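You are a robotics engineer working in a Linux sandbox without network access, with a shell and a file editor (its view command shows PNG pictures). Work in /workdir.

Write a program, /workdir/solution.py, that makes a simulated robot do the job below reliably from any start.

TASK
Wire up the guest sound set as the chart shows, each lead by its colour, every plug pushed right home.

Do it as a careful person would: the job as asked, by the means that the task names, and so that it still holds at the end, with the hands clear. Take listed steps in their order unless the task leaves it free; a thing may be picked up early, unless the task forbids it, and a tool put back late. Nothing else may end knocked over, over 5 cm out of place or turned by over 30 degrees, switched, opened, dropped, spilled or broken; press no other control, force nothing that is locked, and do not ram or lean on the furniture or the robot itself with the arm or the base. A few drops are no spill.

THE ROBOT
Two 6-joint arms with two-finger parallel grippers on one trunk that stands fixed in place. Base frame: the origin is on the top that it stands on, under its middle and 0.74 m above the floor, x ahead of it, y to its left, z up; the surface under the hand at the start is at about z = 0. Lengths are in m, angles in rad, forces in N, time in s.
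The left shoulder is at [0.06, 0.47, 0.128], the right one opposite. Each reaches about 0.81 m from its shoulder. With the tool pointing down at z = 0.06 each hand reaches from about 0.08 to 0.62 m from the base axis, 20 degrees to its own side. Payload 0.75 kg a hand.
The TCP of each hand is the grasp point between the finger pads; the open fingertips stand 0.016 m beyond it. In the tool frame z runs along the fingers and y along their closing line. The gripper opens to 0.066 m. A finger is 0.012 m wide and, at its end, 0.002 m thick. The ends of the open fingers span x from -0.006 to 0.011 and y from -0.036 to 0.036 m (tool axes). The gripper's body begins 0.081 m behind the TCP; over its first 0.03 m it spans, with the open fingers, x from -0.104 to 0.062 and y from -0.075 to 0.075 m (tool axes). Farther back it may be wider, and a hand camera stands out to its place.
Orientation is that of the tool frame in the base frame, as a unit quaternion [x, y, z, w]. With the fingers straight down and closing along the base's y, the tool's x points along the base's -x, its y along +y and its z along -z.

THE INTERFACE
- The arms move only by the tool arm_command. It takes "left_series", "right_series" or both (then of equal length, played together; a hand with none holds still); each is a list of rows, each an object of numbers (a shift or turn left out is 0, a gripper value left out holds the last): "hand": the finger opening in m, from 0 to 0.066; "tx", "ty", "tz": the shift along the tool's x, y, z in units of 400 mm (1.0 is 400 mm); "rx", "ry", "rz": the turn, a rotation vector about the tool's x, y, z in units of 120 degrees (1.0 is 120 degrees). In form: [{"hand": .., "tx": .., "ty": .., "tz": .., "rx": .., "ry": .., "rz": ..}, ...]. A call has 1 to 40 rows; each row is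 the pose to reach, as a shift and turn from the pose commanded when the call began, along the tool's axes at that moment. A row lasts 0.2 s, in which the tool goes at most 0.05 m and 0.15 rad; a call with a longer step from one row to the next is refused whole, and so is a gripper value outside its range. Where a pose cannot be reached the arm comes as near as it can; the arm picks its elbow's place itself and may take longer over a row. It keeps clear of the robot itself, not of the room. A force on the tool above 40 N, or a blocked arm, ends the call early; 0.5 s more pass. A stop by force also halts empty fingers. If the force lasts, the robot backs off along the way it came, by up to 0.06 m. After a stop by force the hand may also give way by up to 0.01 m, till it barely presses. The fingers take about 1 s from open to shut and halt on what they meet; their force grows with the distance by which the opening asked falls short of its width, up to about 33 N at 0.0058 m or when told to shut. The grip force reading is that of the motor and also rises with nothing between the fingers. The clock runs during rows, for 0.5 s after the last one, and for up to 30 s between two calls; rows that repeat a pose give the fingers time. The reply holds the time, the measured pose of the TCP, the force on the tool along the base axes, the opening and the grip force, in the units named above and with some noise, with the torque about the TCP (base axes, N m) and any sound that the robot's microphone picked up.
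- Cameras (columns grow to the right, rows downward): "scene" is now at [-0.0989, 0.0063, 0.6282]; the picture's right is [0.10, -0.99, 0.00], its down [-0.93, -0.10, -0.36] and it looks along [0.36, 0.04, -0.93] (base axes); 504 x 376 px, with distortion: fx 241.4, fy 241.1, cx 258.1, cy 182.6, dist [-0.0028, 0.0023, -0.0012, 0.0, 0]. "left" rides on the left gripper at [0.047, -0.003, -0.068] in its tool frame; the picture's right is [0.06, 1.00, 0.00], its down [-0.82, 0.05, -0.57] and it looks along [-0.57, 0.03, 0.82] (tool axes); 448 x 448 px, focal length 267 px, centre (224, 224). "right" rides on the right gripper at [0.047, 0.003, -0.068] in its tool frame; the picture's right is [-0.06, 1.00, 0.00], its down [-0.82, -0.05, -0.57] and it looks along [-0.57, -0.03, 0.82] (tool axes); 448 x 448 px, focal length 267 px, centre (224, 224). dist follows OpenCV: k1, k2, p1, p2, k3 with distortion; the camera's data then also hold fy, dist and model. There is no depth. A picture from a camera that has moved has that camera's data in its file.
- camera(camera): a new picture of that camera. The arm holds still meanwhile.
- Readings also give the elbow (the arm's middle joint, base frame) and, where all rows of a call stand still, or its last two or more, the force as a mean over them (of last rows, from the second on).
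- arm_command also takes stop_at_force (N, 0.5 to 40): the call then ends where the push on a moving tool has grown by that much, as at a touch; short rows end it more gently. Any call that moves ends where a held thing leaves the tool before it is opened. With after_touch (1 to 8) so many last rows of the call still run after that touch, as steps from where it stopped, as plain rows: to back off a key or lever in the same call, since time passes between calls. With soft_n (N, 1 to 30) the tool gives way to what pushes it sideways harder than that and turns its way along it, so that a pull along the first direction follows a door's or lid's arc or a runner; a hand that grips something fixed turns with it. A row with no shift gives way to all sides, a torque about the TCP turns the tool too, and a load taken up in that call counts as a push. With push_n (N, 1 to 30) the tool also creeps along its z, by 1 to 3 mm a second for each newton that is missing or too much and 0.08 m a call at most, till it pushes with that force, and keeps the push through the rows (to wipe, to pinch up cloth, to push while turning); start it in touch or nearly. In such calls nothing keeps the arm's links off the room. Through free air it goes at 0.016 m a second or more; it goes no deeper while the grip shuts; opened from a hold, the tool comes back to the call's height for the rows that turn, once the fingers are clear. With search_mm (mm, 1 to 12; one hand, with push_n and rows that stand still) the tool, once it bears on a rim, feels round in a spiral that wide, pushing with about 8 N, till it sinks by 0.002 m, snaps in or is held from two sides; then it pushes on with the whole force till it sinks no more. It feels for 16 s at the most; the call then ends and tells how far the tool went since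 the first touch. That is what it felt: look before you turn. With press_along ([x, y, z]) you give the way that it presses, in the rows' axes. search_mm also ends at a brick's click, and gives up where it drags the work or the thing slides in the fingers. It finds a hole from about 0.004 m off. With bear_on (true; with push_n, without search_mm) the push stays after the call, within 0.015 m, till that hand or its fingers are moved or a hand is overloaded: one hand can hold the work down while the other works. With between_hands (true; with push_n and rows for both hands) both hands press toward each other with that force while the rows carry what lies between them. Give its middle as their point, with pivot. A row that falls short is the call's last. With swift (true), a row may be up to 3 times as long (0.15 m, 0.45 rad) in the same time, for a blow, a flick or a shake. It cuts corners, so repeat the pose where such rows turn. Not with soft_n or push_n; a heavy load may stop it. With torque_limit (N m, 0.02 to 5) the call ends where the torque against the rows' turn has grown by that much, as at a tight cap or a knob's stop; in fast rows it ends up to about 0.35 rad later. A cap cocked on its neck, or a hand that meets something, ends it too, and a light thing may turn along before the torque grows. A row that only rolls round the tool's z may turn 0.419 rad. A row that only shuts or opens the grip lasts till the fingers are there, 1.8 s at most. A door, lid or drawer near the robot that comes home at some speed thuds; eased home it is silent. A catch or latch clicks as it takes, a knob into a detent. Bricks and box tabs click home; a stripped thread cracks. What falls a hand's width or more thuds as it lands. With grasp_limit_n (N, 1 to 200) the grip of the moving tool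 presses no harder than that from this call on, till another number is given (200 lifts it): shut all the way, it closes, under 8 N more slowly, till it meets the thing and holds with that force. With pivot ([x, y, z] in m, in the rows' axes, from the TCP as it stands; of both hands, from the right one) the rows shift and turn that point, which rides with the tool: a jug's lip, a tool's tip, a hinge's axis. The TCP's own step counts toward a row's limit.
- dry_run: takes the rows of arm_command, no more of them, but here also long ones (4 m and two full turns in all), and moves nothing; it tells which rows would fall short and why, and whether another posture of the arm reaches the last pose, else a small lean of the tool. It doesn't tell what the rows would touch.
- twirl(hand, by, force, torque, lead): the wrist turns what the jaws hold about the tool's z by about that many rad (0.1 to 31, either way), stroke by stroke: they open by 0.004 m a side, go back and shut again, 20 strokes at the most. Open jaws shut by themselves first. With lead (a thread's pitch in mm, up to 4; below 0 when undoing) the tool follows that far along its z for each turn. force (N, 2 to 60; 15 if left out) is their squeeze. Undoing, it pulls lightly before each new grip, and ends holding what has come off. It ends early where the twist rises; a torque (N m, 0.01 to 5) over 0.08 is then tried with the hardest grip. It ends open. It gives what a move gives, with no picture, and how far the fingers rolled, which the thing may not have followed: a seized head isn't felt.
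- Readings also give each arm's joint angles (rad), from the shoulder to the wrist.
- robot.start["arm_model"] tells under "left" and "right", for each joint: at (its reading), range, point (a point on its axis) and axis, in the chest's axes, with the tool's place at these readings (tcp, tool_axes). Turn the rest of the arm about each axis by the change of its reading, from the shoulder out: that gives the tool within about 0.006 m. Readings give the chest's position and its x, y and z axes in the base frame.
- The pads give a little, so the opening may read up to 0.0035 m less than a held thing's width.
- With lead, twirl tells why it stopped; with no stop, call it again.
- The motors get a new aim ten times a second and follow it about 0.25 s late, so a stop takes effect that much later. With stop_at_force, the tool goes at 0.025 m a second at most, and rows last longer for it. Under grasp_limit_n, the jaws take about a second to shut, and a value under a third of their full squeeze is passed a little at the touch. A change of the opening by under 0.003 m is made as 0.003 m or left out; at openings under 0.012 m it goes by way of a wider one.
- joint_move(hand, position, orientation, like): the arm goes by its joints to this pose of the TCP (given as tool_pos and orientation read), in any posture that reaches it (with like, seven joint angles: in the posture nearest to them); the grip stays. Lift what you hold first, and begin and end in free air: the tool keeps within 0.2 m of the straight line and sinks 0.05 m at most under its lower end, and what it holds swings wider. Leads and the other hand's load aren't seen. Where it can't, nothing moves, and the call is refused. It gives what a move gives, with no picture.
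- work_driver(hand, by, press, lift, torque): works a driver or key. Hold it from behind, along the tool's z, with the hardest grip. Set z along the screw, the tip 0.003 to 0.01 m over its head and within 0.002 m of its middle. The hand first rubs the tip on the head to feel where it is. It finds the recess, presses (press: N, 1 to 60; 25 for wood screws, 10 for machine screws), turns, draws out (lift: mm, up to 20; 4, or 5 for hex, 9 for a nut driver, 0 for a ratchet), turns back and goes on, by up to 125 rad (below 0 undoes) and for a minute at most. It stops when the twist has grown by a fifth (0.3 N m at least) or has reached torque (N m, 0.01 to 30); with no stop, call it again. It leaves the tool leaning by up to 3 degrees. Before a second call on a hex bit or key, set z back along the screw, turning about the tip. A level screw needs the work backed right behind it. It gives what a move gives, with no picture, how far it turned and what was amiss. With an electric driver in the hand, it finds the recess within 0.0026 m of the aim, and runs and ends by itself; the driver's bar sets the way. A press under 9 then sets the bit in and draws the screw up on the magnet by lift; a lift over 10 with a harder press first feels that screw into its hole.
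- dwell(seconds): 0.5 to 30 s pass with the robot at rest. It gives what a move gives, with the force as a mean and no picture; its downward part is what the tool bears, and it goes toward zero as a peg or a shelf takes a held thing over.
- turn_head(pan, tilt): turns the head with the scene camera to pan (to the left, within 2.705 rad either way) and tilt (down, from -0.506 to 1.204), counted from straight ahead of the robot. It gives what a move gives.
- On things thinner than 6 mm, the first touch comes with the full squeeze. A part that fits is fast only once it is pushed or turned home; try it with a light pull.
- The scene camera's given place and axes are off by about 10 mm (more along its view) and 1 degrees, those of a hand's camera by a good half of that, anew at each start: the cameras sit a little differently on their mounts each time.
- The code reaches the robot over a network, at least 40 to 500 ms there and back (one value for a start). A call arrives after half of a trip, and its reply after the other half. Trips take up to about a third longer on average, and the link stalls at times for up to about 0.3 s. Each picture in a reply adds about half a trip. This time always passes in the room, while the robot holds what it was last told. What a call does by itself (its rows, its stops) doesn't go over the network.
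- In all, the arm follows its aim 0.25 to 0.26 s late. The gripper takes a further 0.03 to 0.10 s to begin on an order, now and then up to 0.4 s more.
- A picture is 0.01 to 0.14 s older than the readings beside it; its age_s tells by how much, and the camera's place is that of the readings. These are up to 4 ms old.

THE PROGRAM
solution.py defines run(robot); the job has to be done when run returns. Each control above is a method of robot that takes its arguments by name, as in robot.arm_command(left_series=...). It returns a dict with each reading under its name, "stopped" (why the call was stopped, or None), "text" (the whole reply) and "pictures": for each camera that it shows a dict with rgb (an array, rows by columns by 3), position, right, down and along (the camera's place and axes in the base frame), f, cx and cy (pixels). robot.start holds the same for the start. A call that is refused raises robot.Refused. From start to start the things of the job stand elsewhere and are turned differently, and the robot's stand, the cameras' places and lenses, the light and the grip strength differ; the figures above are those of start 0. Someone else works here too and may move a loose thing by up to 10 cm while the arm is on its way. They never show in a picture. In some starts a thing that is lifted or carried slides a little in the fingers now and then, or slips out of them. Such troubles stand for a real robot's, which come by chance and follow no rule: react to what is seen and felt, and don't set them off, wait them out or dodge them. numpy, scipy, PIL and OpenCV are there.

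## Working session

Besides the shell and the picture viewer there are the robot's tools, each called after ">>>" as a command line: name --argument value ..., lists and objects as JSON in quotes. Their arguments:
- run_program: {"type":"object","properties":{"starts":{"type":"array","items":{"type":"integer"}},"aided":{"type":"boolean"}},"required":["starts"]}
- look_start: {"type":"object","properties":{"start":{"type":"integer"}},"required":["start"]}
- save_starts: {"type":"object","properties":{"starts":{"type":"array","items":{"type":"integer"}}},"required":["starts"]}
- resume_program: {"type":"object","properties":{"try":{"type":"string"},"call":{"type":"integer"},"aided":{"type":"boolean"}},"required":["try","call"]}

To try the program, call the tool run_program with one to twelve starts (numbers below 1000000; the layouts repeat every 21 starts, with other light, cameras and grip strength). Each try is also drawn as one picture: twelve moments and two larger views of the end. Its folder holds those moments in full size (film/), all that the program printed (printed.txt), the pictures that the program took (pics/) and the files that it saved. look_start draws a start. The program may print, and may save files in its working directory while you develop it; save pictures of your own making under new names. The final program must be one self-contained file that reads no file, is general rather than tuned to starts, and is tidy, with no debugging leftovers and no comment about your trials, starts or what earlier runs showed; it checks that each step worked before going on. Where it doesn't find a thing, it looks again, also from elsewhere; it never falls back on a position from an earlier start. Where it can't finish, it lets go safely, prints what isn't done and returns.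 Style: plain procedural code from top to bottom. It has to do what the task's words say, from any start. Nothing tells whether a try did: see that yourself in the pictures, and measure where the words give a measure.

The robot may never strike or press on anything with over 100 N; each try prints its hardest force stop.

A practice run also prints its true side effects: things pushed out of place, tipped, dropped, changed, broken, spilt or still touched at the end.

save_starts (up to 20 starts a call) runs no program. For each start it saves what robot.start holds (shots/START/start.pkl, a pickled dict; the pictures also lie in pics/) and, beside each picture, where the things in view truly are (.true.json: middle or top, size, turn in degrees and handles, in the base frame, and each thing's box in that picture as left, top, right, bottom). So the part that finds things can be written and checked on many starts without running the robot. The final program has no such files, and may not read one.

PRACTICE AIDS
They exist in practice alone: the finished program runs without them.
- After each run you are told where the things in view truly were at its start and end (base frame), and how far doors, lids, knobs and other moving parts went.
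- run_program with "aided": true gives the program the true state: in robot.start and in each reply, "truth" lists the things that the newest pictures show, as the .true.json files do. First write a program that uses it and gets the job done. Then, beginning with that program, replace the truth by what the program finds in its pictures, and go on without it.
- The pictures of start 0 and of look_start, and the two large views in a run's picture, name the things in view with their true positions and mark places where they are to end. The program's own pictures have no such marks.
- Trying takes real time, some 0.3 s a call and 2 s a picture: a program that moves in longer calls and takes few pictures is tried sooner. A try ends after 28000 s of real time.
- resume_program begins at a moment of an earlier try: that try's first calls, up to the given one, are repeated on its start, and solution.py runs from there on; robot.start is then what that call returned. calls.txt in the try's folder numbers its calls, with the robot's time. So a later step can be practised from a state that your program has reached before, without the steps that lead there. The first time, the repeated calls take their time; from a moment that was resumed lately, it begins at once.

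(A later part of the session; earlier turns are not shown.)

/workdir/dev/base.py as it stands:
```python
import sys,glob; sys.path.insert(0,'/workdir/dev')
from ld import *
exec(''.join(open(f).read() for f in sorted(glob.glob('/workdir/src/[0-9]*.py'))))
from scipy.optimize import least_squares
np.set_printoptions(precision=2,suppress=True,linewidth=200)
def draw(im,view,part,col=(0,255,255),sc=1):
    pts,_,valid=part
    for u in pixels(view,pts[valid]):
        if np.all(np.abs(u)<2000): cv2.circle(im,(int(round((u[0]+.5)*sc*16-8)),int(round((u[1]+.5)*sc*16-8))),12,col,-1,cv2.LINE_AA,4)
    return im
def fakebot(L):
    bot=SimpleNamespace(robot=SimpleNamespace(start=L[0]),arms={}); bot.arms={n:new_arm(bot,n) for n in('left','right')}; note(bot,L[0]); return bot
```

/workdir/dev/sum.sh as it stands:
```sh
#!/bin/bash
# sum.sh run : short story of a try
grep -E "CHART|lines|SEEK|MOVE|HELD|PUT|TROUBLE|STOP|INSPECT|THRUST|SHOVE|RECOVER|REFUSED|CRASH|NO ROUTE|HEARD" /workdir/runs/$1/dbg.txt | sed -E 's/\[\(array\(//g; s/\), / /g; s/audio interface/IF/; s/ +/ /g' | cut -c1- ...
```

>>> run_program --starts '[21,24,28,29,30,32,34,35,37,38,39,40]' --aided true

```text
start 21: the program ran to its end; ended at 613 s after 459 calls; force stops 0; side effects: none; picture: runs/026_start21/film.png
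truly, at the start (base frame, m): yellow lead middle [0.189, 0.186, 0.003]; yellow plug middle [0.116, 0.069, 0.006], turned 144.0 degrees; yellow plug middle [0.149, 0.044, 0.006], turned 144.0 degrees; red lead middle [0.261, 0.361, 0.003]; red plug middle [0.237, 0.211, 0.007], turned 179.0 degrees; red plug middle [0.279, 0.21, 0.007], turned 179.0 degrees; blue lead middle [0.237, -0.149, 0.003]; blue plug middle [0.227, 0.002, 0.007], turned -4.0 degrees; blue plug middle [0.269, -0.001, 0.007], turned -4.0 degrees; purple lead middle [0.085, -0.179, 0.003]; purple plug middle [0.132, -0.046, 0.006], turned -28.0 degrees; purple plug middle [0.169, -0.066, 0.006], turned -28.0 degrees; field recorder middle [0.366, -0.235, 0.031], turned -98.0 degrees; mic preamp middle [0.358, 0.292, 0.037], turned -83.0 degrees; jingle player middle [0.366, 0.423, 0.032], turned -87.0 degrees; audio interface middle [0.359, 0.101, 0.039], turned -92.0 degrees
truly, at the end (base frame, m): yellow lead middle [0.19, 0.295, 0.014]; yellow plug middle [0.318, 0.185, 0.03], turned -91.0 degrees; yellow plug middle [0.318, 0.423, 0.03], turned -90.0 degrees; red lead middle [0.193, 0.25, 0.015]; red plug middle [0.326, 0.129, 0.03], turned -90.0 degrees; red plug middle [0.326, 0.293, 0.03], turned -90.0 degrees; blue lead middle [0.182, -0.007, 0.013]; blue plug middle [0.326, 0.069, 0.03], turned -90.0 degrees; blue plug middle [0.326, -0.091, 0.03], turned -90.0 degrees; purple lead middle [0.192, -0.114, 0.012]; purple plug middle [0.315, 0.014, 0.03], turned -90.0 degrees; purple plug middle [0.315, -0.239, 0.03], turned -90.0 degrees; jingle player middle [0.381, 0.423, 0.032], turned -90.0 degrees; mic preamp middle [0.381, 0.293, 0.037], turned -90.0 degrees; field recorder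 middle [0.381, -0.239, 0.031], turned -90.0 degrees; audio interface middle [0.381, 0.099, 0.039], turned -90.0 degrees

start 24: the program ran to its end; ended at 660 s after 432 calls; force stops 0; side effects: none; picture: runs/026_start24/film.png
truly, at the start (base frame, m): yellow lead middle [0.091, 0.228, 0.003]; yellow plug middle [0.088, 0.083, 0.006], turned -173.0 degrees; yellow plug middle [0.13, 0.089, 0.006], turned -173.0 degrees; red lead middle [0.233, 0.299, 0.003]; red plug middle [0.223, 0.147, 0.007], turned -176.0 degrees; red plug middle [0.265, 0.15, 0.007], turned -176.0 degrees; blue lead middle [0.189, -0.112, 0.003]; blue plug middle [0.175, 0.03, 0.007], turned -13.0 degrees; blue plug middle [0.22, 0.043, 0.007], turned -4.0 degrees; purple lead middle [0.077, -0.186, 0.003]; purple plug middle [0.133, -0.051, 0.006], turned -28.0 degrees; purple plug middle [0.178, -0.092, 0.006], turned -31.0 degrees; audio interface middle [0.38, 0.06, 0.039], turned -90.0 degrees; headphone amp middle [0.372, -0.141, 0.037], turned -99.0 degrees; mic preamp middle [0.356, 0.259, 0.037], turned -85.0 degrees; wiring chart middle [0.543, 0.049, 0.139], turned -89.0 degrees
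truly, at the end (base frame, m): yellow lead middle [0.191, 0.272, 0.013]; yellow plug middle [0.318, 0.145, 0.03], turned -91.0 degrees; yellow plug middle [0.318, 0.396, 0.03], turned -90.0 degrees; red lead middle [0.182, 0.178, 0.012]; red plug middle [0.325, 0.09, 0.03], turned -90.0 degrees; red plug middle [0.326, 0.26, 0.03], turned -90.0 degrees; blue lead middle [0.182, -0.058, 0.013]; blue plug middle [0.326, 0.03, 0.03], turned -90.0 degrees; blue plug middle [0.326, -0.145, 0.03], turned -90.0 degrees; purple lead middle [0.19, -0.146, 0.013]; purple plug middle [0.315, -0.025, 0.03], turned -90.0 degrees; purple plug middle [0.315, -0.265, 0.03], turned -90.0 degrees; jingle player middle [0.381, 0.396, 0.032], turned -90.0 degrees; field recorder middle [0.381, -0.265, 0.031], turned -90.0 degrees; mic preamp middle [0.381, 0.26, 0.037], turned -90.0 degrees; headphone amp middle [0.381, -0.145, 0.037], turned -90.0 degrees

start 28: the program ran to its end; ended at 599 s after 425 calls; force stops 0; side effects: none; picture: runs/026_start28/film.png
truly, at the start (base frame, m): yellow lead middle [0.142, 0.188, 0.003]; yellow plug middle [0.189, 0.052, 0.006], turned -153.0 degrees; yellow plug middle [0.226, 0.071, 0.006], turned -152.0 degrees; red lead middle [0.346, 0.276, 0.003]; red plug middle [0.325, 0.126, 0.007], turned -180.0 degrees; red plug middle [0.367, 0.126, 0.007], turned -180.0 degrees; blue lead middle [0.314, -0.194, 0.003]; blue plug middle [0.352, -0.047, 0.007], turned -22.0 degrees; blue plug middle [0.391, -0.063, 0.007], turned -22.0 degrees; purple lead middle [0.192, -0.251, 0.003]; purple plug middle [0.232, -0.115, 0.006], turned -25.0 degrees; purple plug middle [0.27, -0.133, 0.006], turned -25.0 degrees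; mic preamp middle [0.464, 0.209, 0.037], turned -84.0 degrees; audio interface middle [0.48, 0.01, 0.039], turned -90.0 degrees; headphone amp middle [0.467, -0.173, 0.037], turned -90.0 degrees; jingle player middle [0.468, 0.35, 0.032], turned -81.0 degrees
truly, at the end (base frame, m): yellow lead middle [0.292, 0.225, 0.014]; yellow plug middle [0.418, 0.095, 0.03], turned -90.0 degrees; yellow plug middle [0.418, 0.353, 0.03], turned -90.0 degrees; red lead middle [0.283, 0.139, 0.012]; red plug middle [0.425, 0.04, 0.03], turned -90.0 degrees; red plug middle [0.426, 0.208, 0.03], turned -90.0 degrees; blue lead middle [0.316, -0.165, 0.014]; blue plug middle [0.425, -0.021, 0.03], turned -90.0 degrees; blue plug middle [0.425, -0.173, 0.03], turned -89.0 degrees; purple lead middle [0.291, -0.196, 0.012]; purple plug middle [0.415, -0.075, 0.03], turned -90.0 degrees; purple plug middle [0.415, -0.321, 0.03], turned -93.0 degrees; jingle player middle [0.481, 0.353, 0.032], turned -90.0 degrees; field recorder middle [0.481, -0.322, 0.031], turned -90.0 degrees; mic preamp middle [0.481, 0.208, 0.037], turned -90.0 degrees; headphone amp middle [0.481, -0.173, 0.037], turned -90.0 degrees

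start 29: the program ran to its end; ended at 667 s after 448 calls; force stops 0; side effects: none; picture: runs/026_start29/film.png
truly, at the start (base frame, m): yellow lead middle [0.18, 0.202, 0.003]; yellow plug middle [0.174, 0.058, 0.006], turned -174.0 degrees; yellow plug middle [0.216, 0.063, 0.006], turned -174.0 degrees; red lead middle [0.309, 0.282, 0.003]; red plug middle [0.263, 0.137, 0.007], turned 171.0 degrees; red plug middle [0.304, 0.13, 0.007], turned 171.0 degrees; blue lead middle [0.308, -0.255, 0.003]; blue plug middle [0.271, -0.117, 0.007], turned 22.0 degrees; blue plug middle [0.31, -0.101, 0.007], turned 22.0 degrees; purple lead middle [0.162, -0.183, 0.003]; purple plug middle [0.152, -0.042, 0.006], turned -4.0 degrees; purple plug middle [0.194, -0.045, 0.006], turned -4.0 degrees; mic preamp middle [0.402, 0.198, 0.037], turned -85.0 degrees; headphone amp middle [0.423, -0.184, 0.037], turned -87.0 degrees; field recorder middle [0.383, -0.314, 0.031], turned -95.0 degrees; audio interface middle [0.424, 0.003, 0.039], turned -92.0 degrees
truly, at the end (base frame, m): yellow lead middle [0.26, 0.214, 0.016]; yellow plug middle [0.367, 0.341, 0.03], turned -90.0 degrees; yellow plug middle [0.368, 0.087, 0.03], turned -90.0 degrees; red lead middle [0.233, 0.131, 0.012]; red plug middle [0.376, 0.031, 0.03], turned -90.0 degrees; red plug middle [0.375, 0.198, 0.03], turned -90.0 degrees; blue lead middle [0.26, -0.166, 0.014]; blue plug middle [0.376, -0.029, 0.03], turned -90.0 degrees; blue plug middle [0.376, -0.183, 0.03], turned -89.0 degrees; purple lead middle [0.24, -0.196, 0.013]; purple plug middle [0.366, -0.084, 0.03], turned -90.0 degrees; purple plug middle [0.366, -0.315, 0.03], turned -90.0 degrees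; jingle player middle [0.431, 0.341, 0.032], turned -90.0 degrees; field recorder middle [0.431, -0.315, 0.031], turned -90.0 degrees; mic preamp middle [0.431, 0.198, 0.037], turned -90.0 degrees; headphone amp middle [0.431, -0.183, 0.037], turned -90.0 degrees

start 30: the program ran to its end; ended at 799 s after 503 calls; force stops 0; side effects: none; picture: runs/026_start30/film.png
truly, at the start (base frame, m): yellow lead middle [0.204, 0.333, 0.003]; yellow plug middle [0.177, 0.191, 0.006], turned 178.0 degrees; yellow plug middle [0.219, 0.19, 0.006], turned 175.0 degrees; red lead middle [0.249, 0.237, 0.004]; red plug middle [0.275, 0.088, 0.007], turned -163.0 degrees; red plug middle [0.314, 0.101, 0.007], turned -157.0 degrees; blue lead middle [0.29, -0.211, 0.003]; blue plug middle [0.291, -0.059, 0.007], turned -8.0 degrees; blue plug middle [0.333, -0.065, 0.007], turned -8.0 degrees; purple lead middle [0.124, -0.144, 0.003]; purple plug middle [0.139, -0.003, 0.006], turned -15.0 degrees; purple plug middle [0.179, -0.014, 0.006], turned -14.0 degrees; headphone amp middle [0.428, -0.134, 0.037], turned -92.0 degrees; audio interface middle [0.418, 0.06, 0.039], turned -90.0 degrees; mic preamp middle [0.386, 0.25, 0.037], turned -97.0 degrees; field recorder middle [0.402, -0.277, 0.031], turned -98.0 degrees
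truly, at the end (base frame, m): yellow lead middle [0.244, 0.272, 0.013]; yellow plug middle [0.368, 0.145, 0.03], turned -90.0 degrees; yellow plug middle [0.368, 0.407, 0.03], turned -89.0 degrees; red lead middle [0.261, 0.231, 0.013]; red plug middle [0.376, 0.09, 0.03], turned -90.0 degrees; red plug middle [0.376, 0.25, 0.03], turned -91.0 degrees; blue lead middle [0.261, -0.114, 0.013]; blue plug middle [0.376, 0.03, 0.03], turned -90.0 degrees; blue plug middle [0.376, -0.135, 0.03], turned -89.0 degrees; purple lead middle [0.243, -0.149, 0.013]; purple plug middle [0.365, -0.025, 0.03], turned -90.0 degrees; purple plug middle [0.366, -0.279, 0.03], turned -90.0 degrees; jingle player middle [0.431, 0.408, 0.032], turned -90.0 degrees; field recorder middle [0.431, -0.279, 0.031], turned -90.0 degrees; mic preamp middle [0.431, 0.25, 0.037], turned -90.0 degrees; headphone amp middle [0.431, -0.135, 0.037], turned -90.0 degrees

start 32: the program ran to its end; ended at 2880 s after 1944 calls; force stops 0; side effects: none; picture: runs/026_start32/film.png
truly, at the start (base frame, m): yellow lead middle [0.103, 0.204, 0.003]; yellow plug middle [0.1, 0.06, 0.006], turned -173.0 degrees; yellow plug middle [0.141, 0.065, 0.006], turned -173.0 degrees; red lead middle [0.26, 0.219, 0.003]; red plug middle [0.214, 0.074, 0.007], turned 171.0 degrees; red plug middle [0.255, 0.067, 0.007], turned 171.0 degrees; blue lead middle [0.235, -0.183, 0.004]; blue plug middle [0.2, -0.038, 0.007], turned 11.0 degrees; blue plug middle [0.242, -0.03, 0.007], turned 11.0 degrees; purple lead middle [0.191, -0.237, 0.003]; purple plug middle [0.11, -0.122, 0.006], turned 27.0 degrees; purple plug middle [0.147, -0.103, 0.006], turned 27.0 degrees; mic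 preamp middle [0.358, 0.196, 0.037], turned -88.0 degrees; headphone amp middle [0.373, -0.182, 0.037], turned -86.0 degrees; audio interface middle [0.346, 0.008, 0.039], turned -96.0 degrees; wiring chart middle [0.537, 0.036, 0.139], turned -88.0 degrees
truly, at the end (base frame, m): yellow lead middle [0.173, 0.145, 0.003]; yellow plug middle [0.076, 0.024, 0.006], turned 160.0 degrees; yellow plug middle [0.213, -0.006, 0.006], turned -178.0 degrees; red lead middle [0.181, 0.119, 0.015]; red plug middle [0.326, 0.034, 0.03], turned -90.0 degrees; red plug middle [0.326, 0.193, 0.03], turned -90.0 degrees; blue lead middle [0.261, -0.192, 0.027]; blue plug middle [0.326, -0.026, 0.03], turned -89.0 degrees; blue plug middle [0.324, -0.184, 0.03], turned -87.0 degrees; purple lead middle [0.188, -0.196, 0.013]; purple plug middle [0.315, -0.081, 0.03], turned -90.0 degrees; purple plug middle [0.316, -0.31, 0.03], turned -91.0 degrees; jingle player middle [0.381, 0.337, 0.032], turned -90.0 degrees; field recorder middle [0.381, -0.31, 0.031], turned -90.0 degrees; mic preamp middle [0.381, 0.193, 0.037], turned -90.0 degrees; headphone amp middle [0.379, -0.182, 0.037], turned -88.0 degrees
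Not done: the yellow plug is not home in the jingle player's OUT socket.
Not done: the yellow plug is not home in the audio interface's AUX socket.

start 34: the program ran to its end; ended at 656 s after 449 calls; force stops 0; side effects: none; picture: runs/026_start34/film.png
truly, at the start (base frame, m): yellow lead middle [0.152, 0.25, 0.005]; yellow plug middle [0.093, 0.123, 0.006], turned 168.0 degrees; yellow plug middle [0.134, 0.104, 0.006], turned 174.0 degrees; red lead middle [0.187, 0.213, 0.004]; red plug middle [0.225, 0.067, 0.007], turned -160.0 degrees; red plug middle [0.264, 0.082, 0.007], turned -155.0 degrees; blue lead middle [0.278, -0.223, 0.005]; blue plug middle [0.252, -0.078, 0.007], turned 10.0 degrees; blue plug middle [0.294, -0.07, 0.007], turned 10.0 degrees; purple lead middle [0.167, -0.169, 0.003]; purple plug middle [0.098, -0.046, 0.006], turned 21.0 degrees; purple plug middle [0.137, -0.031, 0.006], turned 21.0 degrees; mic preamp middle [0.368, 0.188, 0.037], turned -90.0 degrees; headphone amp middle [0.363, -0.184, 0.037], turned -98.0 degrees; jingle player middle [0.354, 0.314, 0.032], turned -90.0 degrees; audio interface middle [0.379, 0.006, 0.039], turned -89.0 degrees
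truly, at the end (base frame, m): yellow lead middle [0.187, 0.204, 0.013]; yellow plug middle [0.318, 0.091, 0.03], turned -90.0 degrees; yellow plug middle [0.318, 0.314, 0.03], turned -90.0 degrees; red lead middle [0.18, 0.113, 0.013]; red plug middle [0.326, 0.036, 0.03], turned -90.0 degrees; red plug middle [0.326, 0.188, 0.03], turned -90.0 degrees; blue lead middle [0.181, -0.117, 0.016]; blue plug middle [0.326, -0.024, 0.03], turned -90.0 degrees; blue plug middle [0.326, -0.185, 0.03], turned -90.0 degrees; purple lead middle [0.189, -0.199, 0.013]; purple plug middle [0.315, -0.079, 0.03], turned -90.0 degrees; purple plug middle [0.315, -0.313, 0.03], turned -89.0 degrees; field recorder middle [0.381, -0.313, 0.031], turned -90.0 degrees; jingle player middle [0.381, 0.314, 0.032], turned -90.0 degrees; headphone amp middle [0.381, -0.185, 0.037], turned -90.0 degrees; mic preamp middle [0.381, 0.188, 0.037], turned -90.0 degrees

start 35: the program ran to its end; ended at 625 s after 449 calls; force stops 0; side effects: none; picture: runs/026_start35/film.png
truly, at the start (base frame, m): yellow lead middle [0.159, 0.226, 0.003]; yellow plug middle [0.14, 0.083, 0.006], turned -179.0 degrees; yellow plug middle [0.182, 0.084, 0.006], turned -179.0 degrees; red lead middle [0.253, 0.255, 0.003]; red plug middle [0.22, 0.107, 0.007], turned 175.0 degrees; red plug middle [0.261, 0.103, 0.007], turned 175.0 degrees; blue lead middle [0.181, -0.188, 0.004]; blue plug middle [0.214, -0.041, 0.007], turned -15.0 degrees; blue plug middle [0.253, -0.054, 0.007], turned -21.0 degrees; purple lead middle [0.124, -0.131, 0.004]; purple plug middle [0.078, 0.002, 0.006], turned 11.0 degrees; purple plug middle [0.12, 0.01, 0.006], turned 7.0 degrees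; mic preamp middle [0.333, 0.211, 0.037], turned -79.0 degrees; headphone amp middle [0.344, -0.188, 0.037], turned -83.0 degrees; audio interface middle [0.354, 0.014, 0.039], turned -85.0 degrees; jingle player middle [0.362, 0.341, 0.032], turned -85.0 degrees
truly, at the end (base frame, m): yellow lead middle [0.19, 0.222, 0.012]; yellow plug middle [0.318, 0.101, 0.03], turned -90.0 degrees; yellow plug middle [0.318, 0.342, 0.03], turned -89.0 degrees; red lead middle [0.214, 0.192, 0.013]; red plug middle [0.326, 0.046, 0.03], turned -90.0 degrees; red plug middle [0.326, 0.213, 0.03], turned -91.0 degrees; blue lead middle [0.257, -0.179, 0.028]; blue plug middle [0.326, -0.015, 0.03], turned -89.0 degrees; blue plug middle [0.326, -0.188, 0.03], turned -90.0 degrees; purple lead middle [0.197, -0.189, 0.012]; purple plug middle [0.315, -0.07, 0.03], turned -90.0 degrees; purple plug middle [0.315, -0.322, 0.03], turned -91.0 degrees; jingle player middle [0.381, 0.343, 0.032], turned -90.0 degrees; field recorder middle [0.381, -0.323, 0.031], turned -90.0 degrees; mic preamp middle [0.381, 0.213, 0.037], turned -90.0 degrees; headphone amp middle [0.381, -0.188, 0.037], turned -90.0 degrees

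start 37: the program ran to its end; ended at 839 s after 590 calls; force stops 0; side effects: none; picture: runs/026_start37/film.png
truly, at the start (base frame, m): yellow lead middle [0.124, 0.243, 0.003]; yellow plug middle [0.127, 0.099, 0.006], turned -170.0 degrees; yellow plug middle [0.168, 0.106, 0.006], turned -170.0 degrees; red lead middle [0.228, 0.233, 0.003]; red plug middle [0.214, 0.082, 0.007], turned -177.0 degrees; red plug middle [0.256, 0.084, 0.007], turned -177.0 degrees; blue lead middle [0.2, -0.196, 0.004]; blue plug middle [0.167, -0.042, 0.007], turned 7.0 degrees; blue plug middle [0.21, -0.051, 0.007], turned 5.0 degrees; purple lead middle [0.253, -0.315, 0.003]; purple plug middle [0.237, -0.177, 0.006], turned -8.0 degrees; purple plug middle [0.278, -0.175, 0.006], turned 0.0 degrees; mic preamp middle [0.38, 0.205, 0.037], turned -90.0 degrees; headphone amp middle [0.37, -0.18, 0.037], turned -86.0 degrees; audio interface middle [0.343, 0.01, 0.039], turned -86.0 degrees; wiring chart middle [0.544, 0.037, 0.139], turned -89.0 degrees
truly, at the end (base frame, m): yellow lead middle [0.191, 0.216, 0.013]; yellow plug middle [0.318, 0.095, 0.03], turned -90.0 degrees; yellow plug middle [0.318, 0.34, 0.03], turned -89.0 degrees; red lead middle [0.208, 0.18, 0.013]; red plug middle [0.326, 0.04, 0.03], turned -90.0 degrees; red plug middle [0.326, 0.205, 0.03], turned -90.0 degrees; blue lead middle [0.191, -0.152, 0.012]; blue plug middle [0.326, -0.021, 0.03], turned -90.0 degrees; blue plug middle [0.29, -0.252, 0.03], turned -34.0 degrees; purple lead middle [0.218, -0.169, 0.014]; purple plug middle [0.316, -0.076, 0.03], turned -90.0 degrees; purple plug middle [0.316, -0.329, 0.03], turned -90.0 degrees; jingle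 player middle [0.381, 0.34, 0.032], turned -90.0 degrees; field recorder middle [0.381, -0.329, 0.031], turned -90.0 degrees; headphone amp middle [0.321, -0.206, 0.037], turned -34.0 degrees; mic preamp middle [0.381, 0.205, 0.037], turned -90.0 degrees

start 38: the program ran to its end; ended at 605 s after 454 calls; force stops 0; side effects: none; picture: runs/026_start38/film.png
truly, at the start (base frame, m): yellow lead middle [0.079, 0.2, 0.003]; yellow plug middle [0.112, 0.06, 0.006], turned -158.0 degrees; yellow plug middle [0.151, 0.075, 0.006], turned -158.0 degrees; red lead middle [0.265, 0.301, 0.003]; red plug middle [0.215, 0.158, 0.007], turned 169.0 degrees; red plug middle [0.256, 0.15, 0.007], turned 169.0 degrees; blue lead middle [0.255, -0.216, 0.003]; blue plug middle [0.212, -0.074, 0.007], turned 16.0 degrees; blue plug middle [0.253, -0.062, 0.007], turned 16.0 degrees; purple lead middle [0.172, -0.218, 0.003]; purple plug middle [0.1, -0.097, 0.006], turned 22.0 degrees; purple plug middle [0.139, -0.081, 0.006], turned 22.0 degrees; headphone amp middle [0.375, -0.186, 0.037], turned -92.0 degrees; mic preamp middle [0.368, 0.206, 0.037], turned -94.0 degrees; audio interface middle [0.352, 0.011, 0.039], turned -85.0 degrees; field recorder middle [0.351, -0.316, 0.031], turned -89.0 degrees
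truly, at the end (base frame, m): yellow lead middle [0.19, 0.212, 0.014]; yellow plug middle [0.318, 0.097, 0.03], turned -90.0 degrees; yellow plug middle [0.318, 0.335, 0.03], turned -90.0 degrees; red lead middle [0.2, 0.173, 0.013]; red plug middle [0.326, 0.042, 0.03], turned -90.0 degrees; red plug middle [0.326, 0.205, 0.03], turned -90.0 degrees; blue lead middle [0.256, -0.195, 0.025]; blue plug middle [0.326, -0.018, 0.03], turned -89.0 degrees; blue plug middle [0.319, -0.209, 0.03], turned -78.0 degrees; purple lead middle [0.19, -0.196, 0.013]; purple plug middle [0.315, -0.073, 0.03], turned -90.0 degrees; purple plug middle [0.315, -0.318, 0.03], turned -90.0 degrees; jingle player middle [0.381, 0.335, 0.032], turned -90.0 degrees; field recorder middle [0.381, -0.318, 0.031], turned -90.0 degrees; headphone amp middle [0.373, -0.198, 0.037], turned -79.0 degrees; mic preamp middle [0.381, 0.205, 0.037], turned -90.0 degrees

start 39: the program ran to its end; ended at 709 s after 477 calls; force stops 0; side effects: none; picture: runs/026_start39/film.png
truly, at the start (base frame, m): yellow lead middle [0.212, 0.251, 0.003]; yellow plug middle [0.115, 0.142, 0.006], turned 150.0 degrees; yellow plug middle [0.152, 0.122, 0.006], turned 150.0 degrees; red lead middle [0.26, 0.212, 0.004]; red plug middle [0.208, 0.071, 0.007], turned 163.0 degrees; red plug middle [0.249, 0.06, 0.007], turned 169.0 degrees; blue lead middle [0.191, -0.174, 0.005]; blue plug middle [0.203, -0.022, 0.007], turned -11.0 degrees; blue plug middle [0.244, -0.032, 0.007], turned -11.0 degrees; purple lead middle [0.178, -0.191, 0.004]; purple plug middle [0.103, -0.07, 0.006], turned 21.0 degrees; purple plug middle [0.142, -0.056, 0.006], turned 24.0 degrees;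 headphone amp middle [0.347, -0.182, 0.037], turned -97.0 degrees; mic preamp middle [0.369, 0.197, 0.037], turned -100.0 degrees; audio interface middle [0.339, 0.008, 0.039], turned -89.0 degrees; field recorder middle [0.378, -0.312, 0.031], turned -89.0 degrees
truly, at the end (base frame, m): yellow lead middle [0.193, 0.224, 0.014]; yellow plug middle [0.318, 0.091, 0.03], turned -90.0 degrees; yellow plug middle [0.318, 0.355, 0.03], turned -90.0 degrees; red lead middle [0.182, 0.118, 0.013]; red plug middle [0.326, 0.035, 0.03], turned -90.0 degrees; red plug middle [0.326, 0.193, 0.03], turned -90.0 degrees; blue lead middle [0.22, -0.172, 0.015]; blue plug middle [0.326, -0.025, 0.03], turned -90.0 degrees; blue plug middle [0.326, -0.182, 0.03], turned -90.0 degrees; purple lead middle [0.189, -0.196, 0.01]; purple plug middle [0.315, -0.08, 0.03], turned -90.0 degrees; purple plug middle [0.315, -0.311, 0.03], turned -92.0 degrees; jingle player middle [0.381, 0.355, 0.032], turned -90.0 degrees; field recorder middle [0.381, -0.312, 0.031], turned -90.0 degrees; mic preamp middle [0.381, 0.193, 0.037], turned -90.0 degrees; headphone amp middle [0.381, -0.182, 0.037], turned -90.0 degrees

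start 40: the program ran to its end; ended at 812 s after 388 calls; force stops 0; side effects: none; picture: runs/026_start40/film.png
truly, at the start (base frame, m): yellow lead middle [0.19, 0.209, 0.004]; yellow plug middle [0.102, 0.095, 0.006], turned 150.0 degrees; yellow plug middle [0.138, 0.075, 0.006], turned 152.0 degrees; red lead middle [0.253, 0.261, 0.004]; red plug middle [0.232, 0.115, 0.007], turned 175.0 degrees; red plug middle [0.27, 0.107, 0.007], turned -180.0 degrees; blue lead middle [0.211, -0.218, 0.003]; blue plug middle [0.21, -0.066, 0.007], turned -7.0 degrees; blue plug middle [0.252, -0.072, 0.007], turned -7.0 degrees; purple lead middle [0.14, -0.178, 0.003]; purple plug middle [0.095, -0.044, 0.006], turned 10.0 degrees; purple plug middle [0.136, -0.037, 0.006], turned 10.0 degrees; headphone amp middle [0.376, -0.173, 0.037], turned -89.0 degrees; mic preamp middle [0.358, 0.21, 0.037], turned -97.0 degrees; audio interface middle [0.355, 0.018, 0.039], turned -84.0 degrees; wiring chart middle [0.542, 0.01, 0.139], turned -90.0 degrees
truly, at the end (base frame, m): yellow lead middle [0.211, 0.376, 0.008]; yellow plug middle [0.178, 0.268, 0.008], turned 147.0 degrees; yellow plug middle [0.318, 0.335, 0.03], turned -89.0 degrees; red lead middle [0.249, 0.212, 0.018]; red plug middle [0.326, 0.045, 0.03], turned -91.0 degrees; red plug middle [0.326, 0.207, 0.03], turned -90.0 degrees; blue lead middle [0.211, -0.218, 0.003]; blue plug middle [0.21, -0.066, 0.007], turned -7.0 degrees; blue plug middle [0.252, -0.072, 0.007], turned -7.0 degrees; purple lead middle [0.14, -0.178, 0.003]; purple plug middle [0.095, -0.044, 0.006], turned 10.0 degrees; purple plug middle [0.136, -0.037, 0.006], turned 10.0 degrees; jingle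 player middle [0.381, 0.335, 0.032], turned -90.0 degrees; mic preamp middle [0.381, 0.207, 0.037], turned -90.0 degrees; field recorder middle [0.381, -0.3, 0.031], turned -90.0 degrees; audio interface middle [0.381, 0.015, 0.039], turned -90.0 degrees
Not done: the yellow plug is not home in the audio interface's AUX socket.
Not done: the blue plug is not home in the headphone amp's IN socket.
Not done: the blue plug is not home in the audio interface's PHONES socket.
Not done: the purple plug is not home in the field recorder's USB socket.
Not done: the purple plug is not home in the audio interface's USB socket.
```

```bash
cd /workdir; for s in 21 24 28 29 30 34 35 37 38 39; do echo "== $s"; dev/sum.sh 026_start$s | grep -E "TROUBLE|SHOVE|MOVE|STOP|REFUSED|NO ROUTE|THRUST F" | cut -c1-110; done; echo == 32; dev/sum.sh 026_start32 | grep -E "TROUBLE" | cut -d' ' -f2- | sort | uniq -c; echo == 40;  dev/sum.sh 026_start40 | grep -E "TROUBLE" | cut -d' ' -f2- | sort | uniq -c
```

```text
== 21
[141] grasp MOVE st -19 gap 28 tilt 3 lean 0 floor 5.7 turn 0 cords 181
[359] grasp MOVE st -38 gap 20 tilt 15 lean 0 floor 0.7 turn 0 cords 410
== 24
== 28
[37] STOP stopped in row 2 (left hand): the arm was blocked (hand on something outside); the commanded pose is
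== 29
[38] STOP stopped in row 2 (left hand): the arm was blocked (hand on something outside); the commanded pose is
[217] grasp MOVE st -38 gap 20 tilt 15 lean 0 floor 0.7 turn 0 cords 395
[352] grasp MOVE st -38 gap 20 tilt 15 lean 0 floor 0.7 turn 0 cords 435
== 30
[223] THRUST False
[231] THRUST False
[239] THRUST False
[246] SHOVE
[406] grasp MOVE st -10 gap 32 tilt 15 lean 0 floor 0.7 turn 0 cords 399
== 34
[36] STOP stopped in row 2 (left hand): the arm was blocked (hand on something outside); the commanded pose is
[273] grasp MOVE st -19 gap 20 tilt 3 lean -25 floor 5.7 turn 0 cords 0
== 35
[44] STOP stopped in row 2 (left hand): the arm was blocked (hand on something outside); the commanded pose is
== 37
[38] STOP stopped in row 2 (left hand): the arm was blocked (hand on something outside); the commanded pose is
[344] grasp MOVE st -38 gap 20 tilt 15 lean 0 floor 0.7 turn 0 cords 0
[346] grasp MOVE st -38 gap 20 tilt 15 lean 0 floor 0.7 turn 0 cords 438
[354] STOP stopped in row 3 (right hand): the held thing left the tool; the commanded pose is now the measured
[354] TROUBLE in travel the right arm was stopped on its way
[401] grasp MOVE st -19 gap 32 tilt 15 lean 0 floor 0.7 turn 0 cords 474
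[418] grasp MOVE st -54 gap 20 tilt 15 lean 0 floor 0.7 turn 0 cords 455
[433] grasp MOVE st -19 gap 32 tilt 3 lean 0 floor 6.0 turn 0 cords 543
[450] grasp MOVE st -19 gap 32 tilt 15 lean 0 floor 0.7 turn 0 cords 553
[459] TROUBLE in connect the purple plug cannot be taken squarely
[470] grasp MOVE st -19 gap 32 tilt 15 lean 0 floor 0.7 turn 0 cords 640
[488] grasp MOVE st -19 gap 32 tilt 3 lean 0 floor 6.0 turn 0 cords 623
[554] TROUBLE in survey the headphone amp is not to be found
[567] TROUBLE in survey the headphone amp is not to be found
[580] TROUBLE in survey the headphone amp is not to be found
== 38
[39] STOP stopped in row 2 (left hand): the arm was blocked (hand on something outside); the commanded pose is
[180] grasp MOVE st -5 gap 22 tilt 15 lean 0 floor 0.7 turn 0 cords 449
== 39
[193] grasp MOVE st -38 gap 20 tilt 15 lean 0 floor 0.7 turn 0 cords 403
[249] grasp MOVE st -5 gap 18 tilt 15 lean 6 floor 0.7 turn 0 cords 336
== 32
     24 TROUBLE in connect the yellow plug cannot be taken squarely
== 40
     48 TROUBLE in connect the left hand has no free way
      1 TROUBLE in seek no loose yellow plug is to be seen
     38 TROUBLE in survey the left hand has no free way
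```

```bash
cd /workdir; grep -v "push\|watch" runs/026_start32/dbg.txt | awk -F'[][]' '$2>=130 && $2<=235' | cut -c1-140 | head -70; echo; echo ======; grep -v "push\|watch" runs/026_start40/dbg.txt | awk -F'[][]' '$2>=215 && $2<=300' | cut -c1-140 | head -60
```

```text
[138]   THRUST False
[148]   THRUST False
[158]   THRUST False
[163] see_box mic preamp True ((63, 71), (15, 15), (0, 0)) 0.9 [339.1 196.3   1.8]
[163] INSPECT red mic preamp True out 1.6 (63, 63) [(array([324., 193.,  30.]), -90.0, 90)] [(array([381., 193.,  37.]), -90.0, 0)]
[163] CONNECT red audio interface
[165] see_box audio interface True ((52, 64), (47, 47), (12, 12)) 0.8 [341.   6.   2.]
[165] INSPECT red audio interface False out 12.9 (0, 66) [] [(array([381.,   4.,  39.]), -90.0, 0)]
[167]  find [('1.13', '[238.  105.7   6.9] h-83 p0'), ('0.60', '[224.6 165.1   6.9] h105 p0')]
[167]   lying [237.2 103.2  -2.3] h-84 p-5 (64, 64)
[167] SEEK red audio interface [237.2 103.2  -2.3] h-84 p-5
[167]   grasp firm st -19 gap 28 tilt 15 lean 0 floor 0.7 turn 0 cords 0
[169]   lying [232.7 107.5   5.2] h-83 p1 (66, 66)
[169]   grasp firm st -19 gap 28 tilt 15 lean 0 floor 0.7 turn 0 cords 0
[171]   lying [232.  107.9   4.6] h-84 p2 (63, 63)
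[172]   settled [-1.9 -0.5  2.7] [-1.9  2.6 12.6]
[173]   closed st -17.4 dep 2.2 tilt 12.9 yaw 0.0 roll 0.0 gap 12.5
[175]   HELD st -18.1 dep 2.6 tilt 12.6 yaw 0.6 roll 0.0 gap 12.5 True
[213] HEARD snap
[214]   THRUST True
[218] see_box audio interface True ((51, 62), (34, 34), (0, 0)) 0.9 [341.5   5.2   1.2]
[218] INSPECT red audio interface True out -0.3 (63, 63) [(array([326.,  34.,  30.]), -91.0, 89)] [(array([381.,   4.,  39.]), -90.0, 0)]
[218] CONNECT yellow jingle player
[220] see_box jingle player True ((58, 58), (3, 28), (12, 12)) 1.7 [336.1 338.8   1.4]
[220] INSPECT yellow jingle player False out 3.2 (0, 66) [] [(array([381., 337.,  32.]), -90.0, 0)]
[222]  find [('1.04', '[158.5  50.9   5.9] h-83 p0'), ('0.66', '[ 73.  302.6   5.9] h83 p0'), ('0.62', '[155.  112.3   5.9] h90 p0'), ('0.60
[222]   lying [155.7  50.    0.3] h-84 p-3 (58, 64)
[222] SEEK yellow jingle player [155.7  50.    0.3] h-84 p-3
[222]   grasp firm st -19 gap 26 tilt 15 lean 0 floor 0.7 turn 0 cords 0
[224]   lying [154.3  51.2  -2.1] h-82 p-2 (58, 64)
[224]   grasp MOVE st -5 gap 26 tilt 15 lean 0 floor 0.7 turn 0 cords 400
[226]   lying [154.   52.3  -0.1] h-82 p-4 (59, 66)
[227]   settled [-0.9  0.2  3.4] [-0.5  3.5 14.6]
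[228]   closed st -4.2 dep 0.5 tilt 18.9 yaw 0.0 roll 0.0 gap 11.0
[229]   HELD st -4.2 dep 0.5 tilt 18.9 yaw 0.0 roll 0.0 gap 11.0 False
[233] PUT DOWN [150.8  -8.9   6. ]
[235]  find [('1.12', '[156.5  -6.4   5.9] h-90 p0'), ('0.65', '[151.5  53.5   5.9] h97 p0'), ('0.56', '[105.4 217.2   5.9] h-128 p0'), ('0.
[235]   lying [153.7  -9.4   0.5] h-92 p-7 (62, 62)
[235] SEEK yellow jingle player [153.7  -9.4   0.5] h-92 p-7
[235]   grasp firm st -19 gap 26 tilt 15 lean 0 floor 0.7 turn 0 cords 0

======
[215] see_box jingle player True ((67, 67), (4, 18), (0, 0)) 1.6 [327.1 332.3   0.8]
[215] INSPECT yellow jingle player True out -0.6 (66, 66) [(array([318., 335.,  30.]), -89.0, 90)] [(array([381., 335.,  32.]), -90.0, 0)]
[215] CONNECT yellow audio interface
[217] see_box audio interface True ((59, 69), (48, 48), (15, 15)) 1.2 [327.3  11.9   0.8]
[217] INSPECT yellow audio interface False out 3.5 (4, 65) [] [(array([381.,  15.,  39.]), -90.0, 0)]
[219]  find [('1.24', '[208.9 272.7   5.9] h-135 p0'), ('0.85', '[273.6 340.5   5.9] h45 p0'), ('0.75', '[253.9 313.5   5.9] h38 p0'), ('0.7
[219]   lying [208.6 270.8   6.7] h-133 p-5 (65, 66)
[219] SEEK yellow audio interface [208.6 270.8   6.7] h-133 p-5
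[219]   grasp firm st -19 gap 26 tilt 15 lean 0 floor 0.7 turn 0 cords 0
[221]   lying [207.7 269.5   4.2] h-134 p-21 (61, 61)
[221]   grasp firm st -19 gap 26 tilt 15 lean 0 floor 0.7 turn 0 cords 230
[223]   lying [208.2 270.7   4.9] h-134 p-21 (61, 61)
[224]   settled [ 0.5 -0.2  0.7] [1.  0.8 2.7]
[225]   closed st -17.0 dep 2.7 tilt 36.7 yaw -0.0 roll 0.0 gap 10.8
[227]   HELD st -35.1 dep 6.5 tilt 51.4 yaw 2.7 roll 0.2 gap 10.8 False
[231] TEXT left hand out of reach, approached as far as the arm can: row 2 (row 2: the arm would meet the robot's body; short by 0.012 m and
[231] PUT DOWN [182.3 233.7  11.5]
[231] NO ROUTE
[231] NO ROUTE
[231] NO ROUTE
[231] NO ROUTE
[231] NO ROUTE
[231] NO ROUTE
[231] NO ROUTE
[231] TROUBLE in seek no loose yellow plug is to be seen
[231] RECOVER no loose yellow plug is to be seen
[233] TEXT left hand out of reach, approached as far as the arm can: row 1 (row 1: the arm would meet the robot's body; short by 0.012 m and
[233] CONNECT yellow audio interface
[233] NO ROUTE
[233] NO ROUTE
[233] NO ROUTE
[233] TROUBLE in survey the left hand has no free way
[233] RECOVER the left hand has no free way
[235] TEXT left hand out of reach, approached as far as the arm can: row 1 (row 1: the arm would meet the robot's body; short by 0.012 m and
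[235] CONNECT yellow audio interface
[235] NO ROUTE
[235] NO ROUTE
[235] NO ROUTE
[235] TROUBLE in survey the left hand has no free way
[235] RECOVER the left hand has no free way
[237] TEXT left hand out of reach, approached as far as the arm can: row 1 (row 1: the arm would meet the robot's body; short by 0.011 m and
[237] CONNECT blue headphone amp
[237] NO ROUTE
[237] TROUBLE in connect the left hand has no free way
[237] RECOVER the left hand has no free way
[239] CONNECT blue headphone amp
[239] NO ROUTE
[239] TROUBLE in connect the left hand has no free way
[239] RECOVER the left hand has no free way
[241] CONNECT blue headphone amp
[241] NO ROUTE
[241] TROUBLE in connect the left hand has no free way
[241] RECOVER the left hand has no free way
[243] CONNECT blue audio interface
[243] NO ROUTE
[243] TROUBLE in connect the left hand has no free way
[243] RECOVER the left hand has no free way
[245] CONNECT blue audio interface
[245] NO ROUTE
[245] TROUBLE in connect the left hand has no free way
```

```bash
cd /workdir; grep -v "push" runs/026_start32/dbg.txt | awk -F'[][]' '$2<=130' | cut -c1-150 | head -40; grep -v "push\|watch\|find" runs/026_start32/dbg.txt | awk -F'[][]' '$2>=235 && $2<=290' | cut -c1-100 | head -40;  python3 dev/show.py 026_start32 4 0.9 8-12 220 222 224 226 237 239 250
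```

```text
[6]  lines [(-73, 0.24), (-7, 0.34), (-76, 0.33), (-1, 0.35), (114, 0.27), (66, 0.26), (104, 0.26), (63, 0.26)]
[6] CHART [('red', 'mic p', 'OUT', 'l'), ('red', 'audio', 'MIC', 'l'), ('yellow', 'jingl', 'OUT', 'l'), ('yellow', 'audio', 'AUX', 'l'), ('blue', 'hea
[10] see_box mic preamp True ((54, 60), (28, 28), (12, 12)) 2.0 [316.4 201.4   2.6]
[12] see_box audio interface True ((55, 65), (56, 56), (24, 24)) 1.2 [308.8  17.   -4.9]
[14] see_box jingle player True ((61, 61), (6, 28), (12, 12)) 3.1 [336.3 340.5   2.4]
[14] SEAT mic preamp
[27] see_box mic preamp True ((58, 74), (28, 28), (12, 12)) 1.2 [339.1 196.8   2.1]
[27] SEAT audio interface
[41] STOP stopped in row 2 (left hand): the arm was blocked (hand on something outside); the commanded pose is now the m
[45] see_box audio interface True ((54, 66), (49, 49), (24, 24)) 1.3 [340.1   6.1   2.5]
[45] SEAT jingle player
[56] see_box jingle player True ((63, 63), (5, 28), (12, 12)) 1.4 [335.2 339.5   2.6]
[61] see_box headphone amp True ((55, 60), (28, 28), (12, 12)) 2.1 [ 327.2 -188.3    3.5]
[63] see_box field recorder True ((56, 65), (28, 28), (16, 16)) 2.0 [ 286.7 -316.9    1.5]
[63] SEAT headphone amp
[75] see_box headphone amp True ((69, 74), (28, 28), (12, 12)) 1.0 [ 336.2 -183.4   -0.5]
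[75] SEAT field recorder
[91] see_box field recorder True ((67, 68), (28, 28), (16, 16)) 0.7 [ 334.2 -313.9   -1.1]
[92] CONNECT red mic preamp
[94] see_box mic preamp True ((60, 74), (28, 28), (12, 12)) 0.8 [338.6 197.    2.4]
[94] INSPECT red mic preamp False out 15.0 (0, 65) [] [(array([381., 193.,  37.]), -90.0, 0)]
[97]  find [('1.17', '[273.   63.6   6.9] h-97 p0'), ('1.14', '[232.5  71.1   6.9] h-97 p0'), ('0.64', '[286.4 123.    6.9] h75 p0'), ('0.58', '[244.4
[97]   lying [275.4  62.4   1.3] h-96 p-3 (65, 65)
[97]   lying [232.5  67.3   0.2] h-96 p-4 (64, 64)
[97] SEEK red mic preamp [275.4  62.4   1.3] h-96 p-3
[97]   grasp firm st -19 gap 28 tilt 15 lean 0 floor 0.7 turn 0 cords 0
[99]   lying [265.3  62.1   5.2] h-97 p-0 (54, 54)
[99]   grasp firm st -19 gap 28 tilt 15 lean 0 floor 0.7 turn 0 cords 0
[101]   lying [265.5  63.    5.2] h-97 p2 (64, 64)
[102]   settled [-1.9  1.7  1.7] [0.1 1.  9.1]
[103]   closed st -19.2 dep 3.1 tilt 13.2 yaw 0.0 roll 0.0 gap 12.5
[105]   HELD st -19.6 dep 2.2 tilt 12.9 yaw 0.8 roll 0.0 gap 12.5 True
[108]   watch tip [-25.7  -0.   -1. ] [ 0.4 -1.9 -0.6] st -19.6 dep 1.7 tilt 11.0 yaw 0.2 roll -0.0 gap 12.5 (34, 34) ((11, 15), (28, 28), (12, 12)) F
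[110]   watch tip [-14.1   0.4  -0.4] [ 0.1  0.3 -0.3] st -19.4 dep 1.9 tilt 11.4 yaw 0.1 roll 0.0 gap 12.5 (35, 35) ((8, 12), (23, 23), (12, 12)) F [
[112]   watch tip [-7.4  0.6  0. ] [ 0.2 -0.2 -0.4] st -19.4 dep 2.0 tilt 10.9 yaw 0.1 roll 0.0 gap 12.5 (35, 35) ((8, 12), (20, 20), (7, 7)) F [-3.8 
[114]   watch tip [-3.6  0.2  1.3] [ 0.2 -0.8 -0.5] st -19.6 dep 1.7 tilt 10.3 yaw 0.1 roll 0.1 gap 12.5 (35, 35) ((7, 11), (20, 20), (2, 2)) F [-4.2 
[116]   watch tip [-2.4 -0.4  0.6] [ 0.1  0.  -0. ] st -19.7 dep 1.7 tilt 10.1 yaw 0.1 roll 0.1 gap 12.5 (36, 36) ((7, 11), (19, 19), (0, 0)) F [-3.6 
[235]   lying [153.7  -9.4   0.5] h-92 p-7 (62, 62)
[235] SEEK yellow jingle player [153.7  -9.4   0.5] h-92 p-7
[235]   grasp firm st -19 gap 26 tilt 15 lean 0 floor 0.7 turn 0 cords 0
[237]   lying [149.7  -7.7  -0.1] h-90 p-2 (66, 66)
[237]   grasp firm st -19 gap 26 tilt 15 lean 0 floor 0.7 turn 0 cords 0
[239]   lying [150.2  -8.3   1.6] h-90 p1 (66, 66)
[240]   settled [0.8 5.5 1.5] [ 0.8  3.8 14.6]
[241]   closed st -23.7 dep 2.3 tilt 13.6 yaw -0.0 roll 0.0 gap 10.6
[243]   HELD st -23.1 dep 0.6 tilt 13.2 yaw 0.0 roll 0.0 gap 10.6 False
[247] PUT DOWN [120.2 -33.9   6.2]
[249]   lying [121.6 -33.7   1.2] h-97 p-6 (62, 62)
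[249] SEEK yellow jingle player [121.6 -33.7   1.2] h-97 p-6
[249]   grasp firm st -19 gap 26 tilt 15 lean 0 floor 0.7 turn 0 cords 0
[251]   lying [118.4 -33.7  -0.4] h-95 p-2 (64, 64)
[251]   grasp firm st -19 gap 26 tilt 15 lean 0 floor 0.7 turn 0 cords 0
[253]   lying [118.8 -32.9   0.8] h-95 p0 (65, 65)
[254]   settled [-0.4  1.9  1.9] [ 1.9  4.4 12.3]
[255]   closed st -19.8 dep 2.0 tilt 14.6 yaw -0.0 roll 0.0 gap 10.6
[257]   HELD st -19.7 dep -0.1 tilt 12.7 yaw 0.1 roll 0.0 gap 10.6 False
[261] PUT DOWN [166.9 -27.1   8.5]
[263]   lying [169.  -28.5  -0. ] h-92 p-6 (63, 63)
[263] SEEK yellow jingle player [169.  -28.5  -0. ] h-92 p-6
[263]   grasp firm st -19 gap 26 tilt 15 lean 0 floor 0.7 turn 0 cords 0
[265]   lying [164.9 -26.1   0.2] h-90 p-1 (63, 63)
[265]   grasp firm st -19 gap 26 tilt 15 lean 0 floor 0.7 turn 0 cords 0
[267]   lying [165.3 -27.2   1.2] h-90 p2 (65, 65)
[269]   settled [0.5 0.6 2.9] [ 0.4  6.7 14.3]
[270]   closed st -18.6 dep 1.1 tilt 13.1 yaw -0.0 roll 0.0 gap 10.6
[272]   HELD st -16.0 dep 0.8 tilt 12.3 yaw -0.1 roll 0.0 gap 10.6 False
[276] PUT DOWN [129.9 -24.7   6.6]
[276] TROUBLE in connect the yellow plug cannot be taken squarely
[276] RECOVER the yellow plug cannot be taken squarely
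[278] CONNECT yellow jingle player
[280] see_box jingle player True ((58, 58), (4, 28), (12, 12)) 0.8 [336.1 338.7   1.5]
[280] INSPECT yellow jingle player False out 7.0 (0, 66) [] [(array([381., 337.,  32.]), -90.0, 0)]
[282]   lying [134.4 -29.1   1. ] h-96 p-5 (63, 63)
[282] SEEK yellow jingle player [134.4 -29.1   1. ] h-96 p-5
[282]   grasp firm st -19 gap 26 tilt 15 lean 0 floor 0.7 turn 0 cords 0
[284]   lying [131.  -24.4  -0.7] h-95 p-3 (65, 65)
[284]   grasp firm st -19 gap 26 tilt 15 lean 0 floor 0.7 turn 0 cords 0
```

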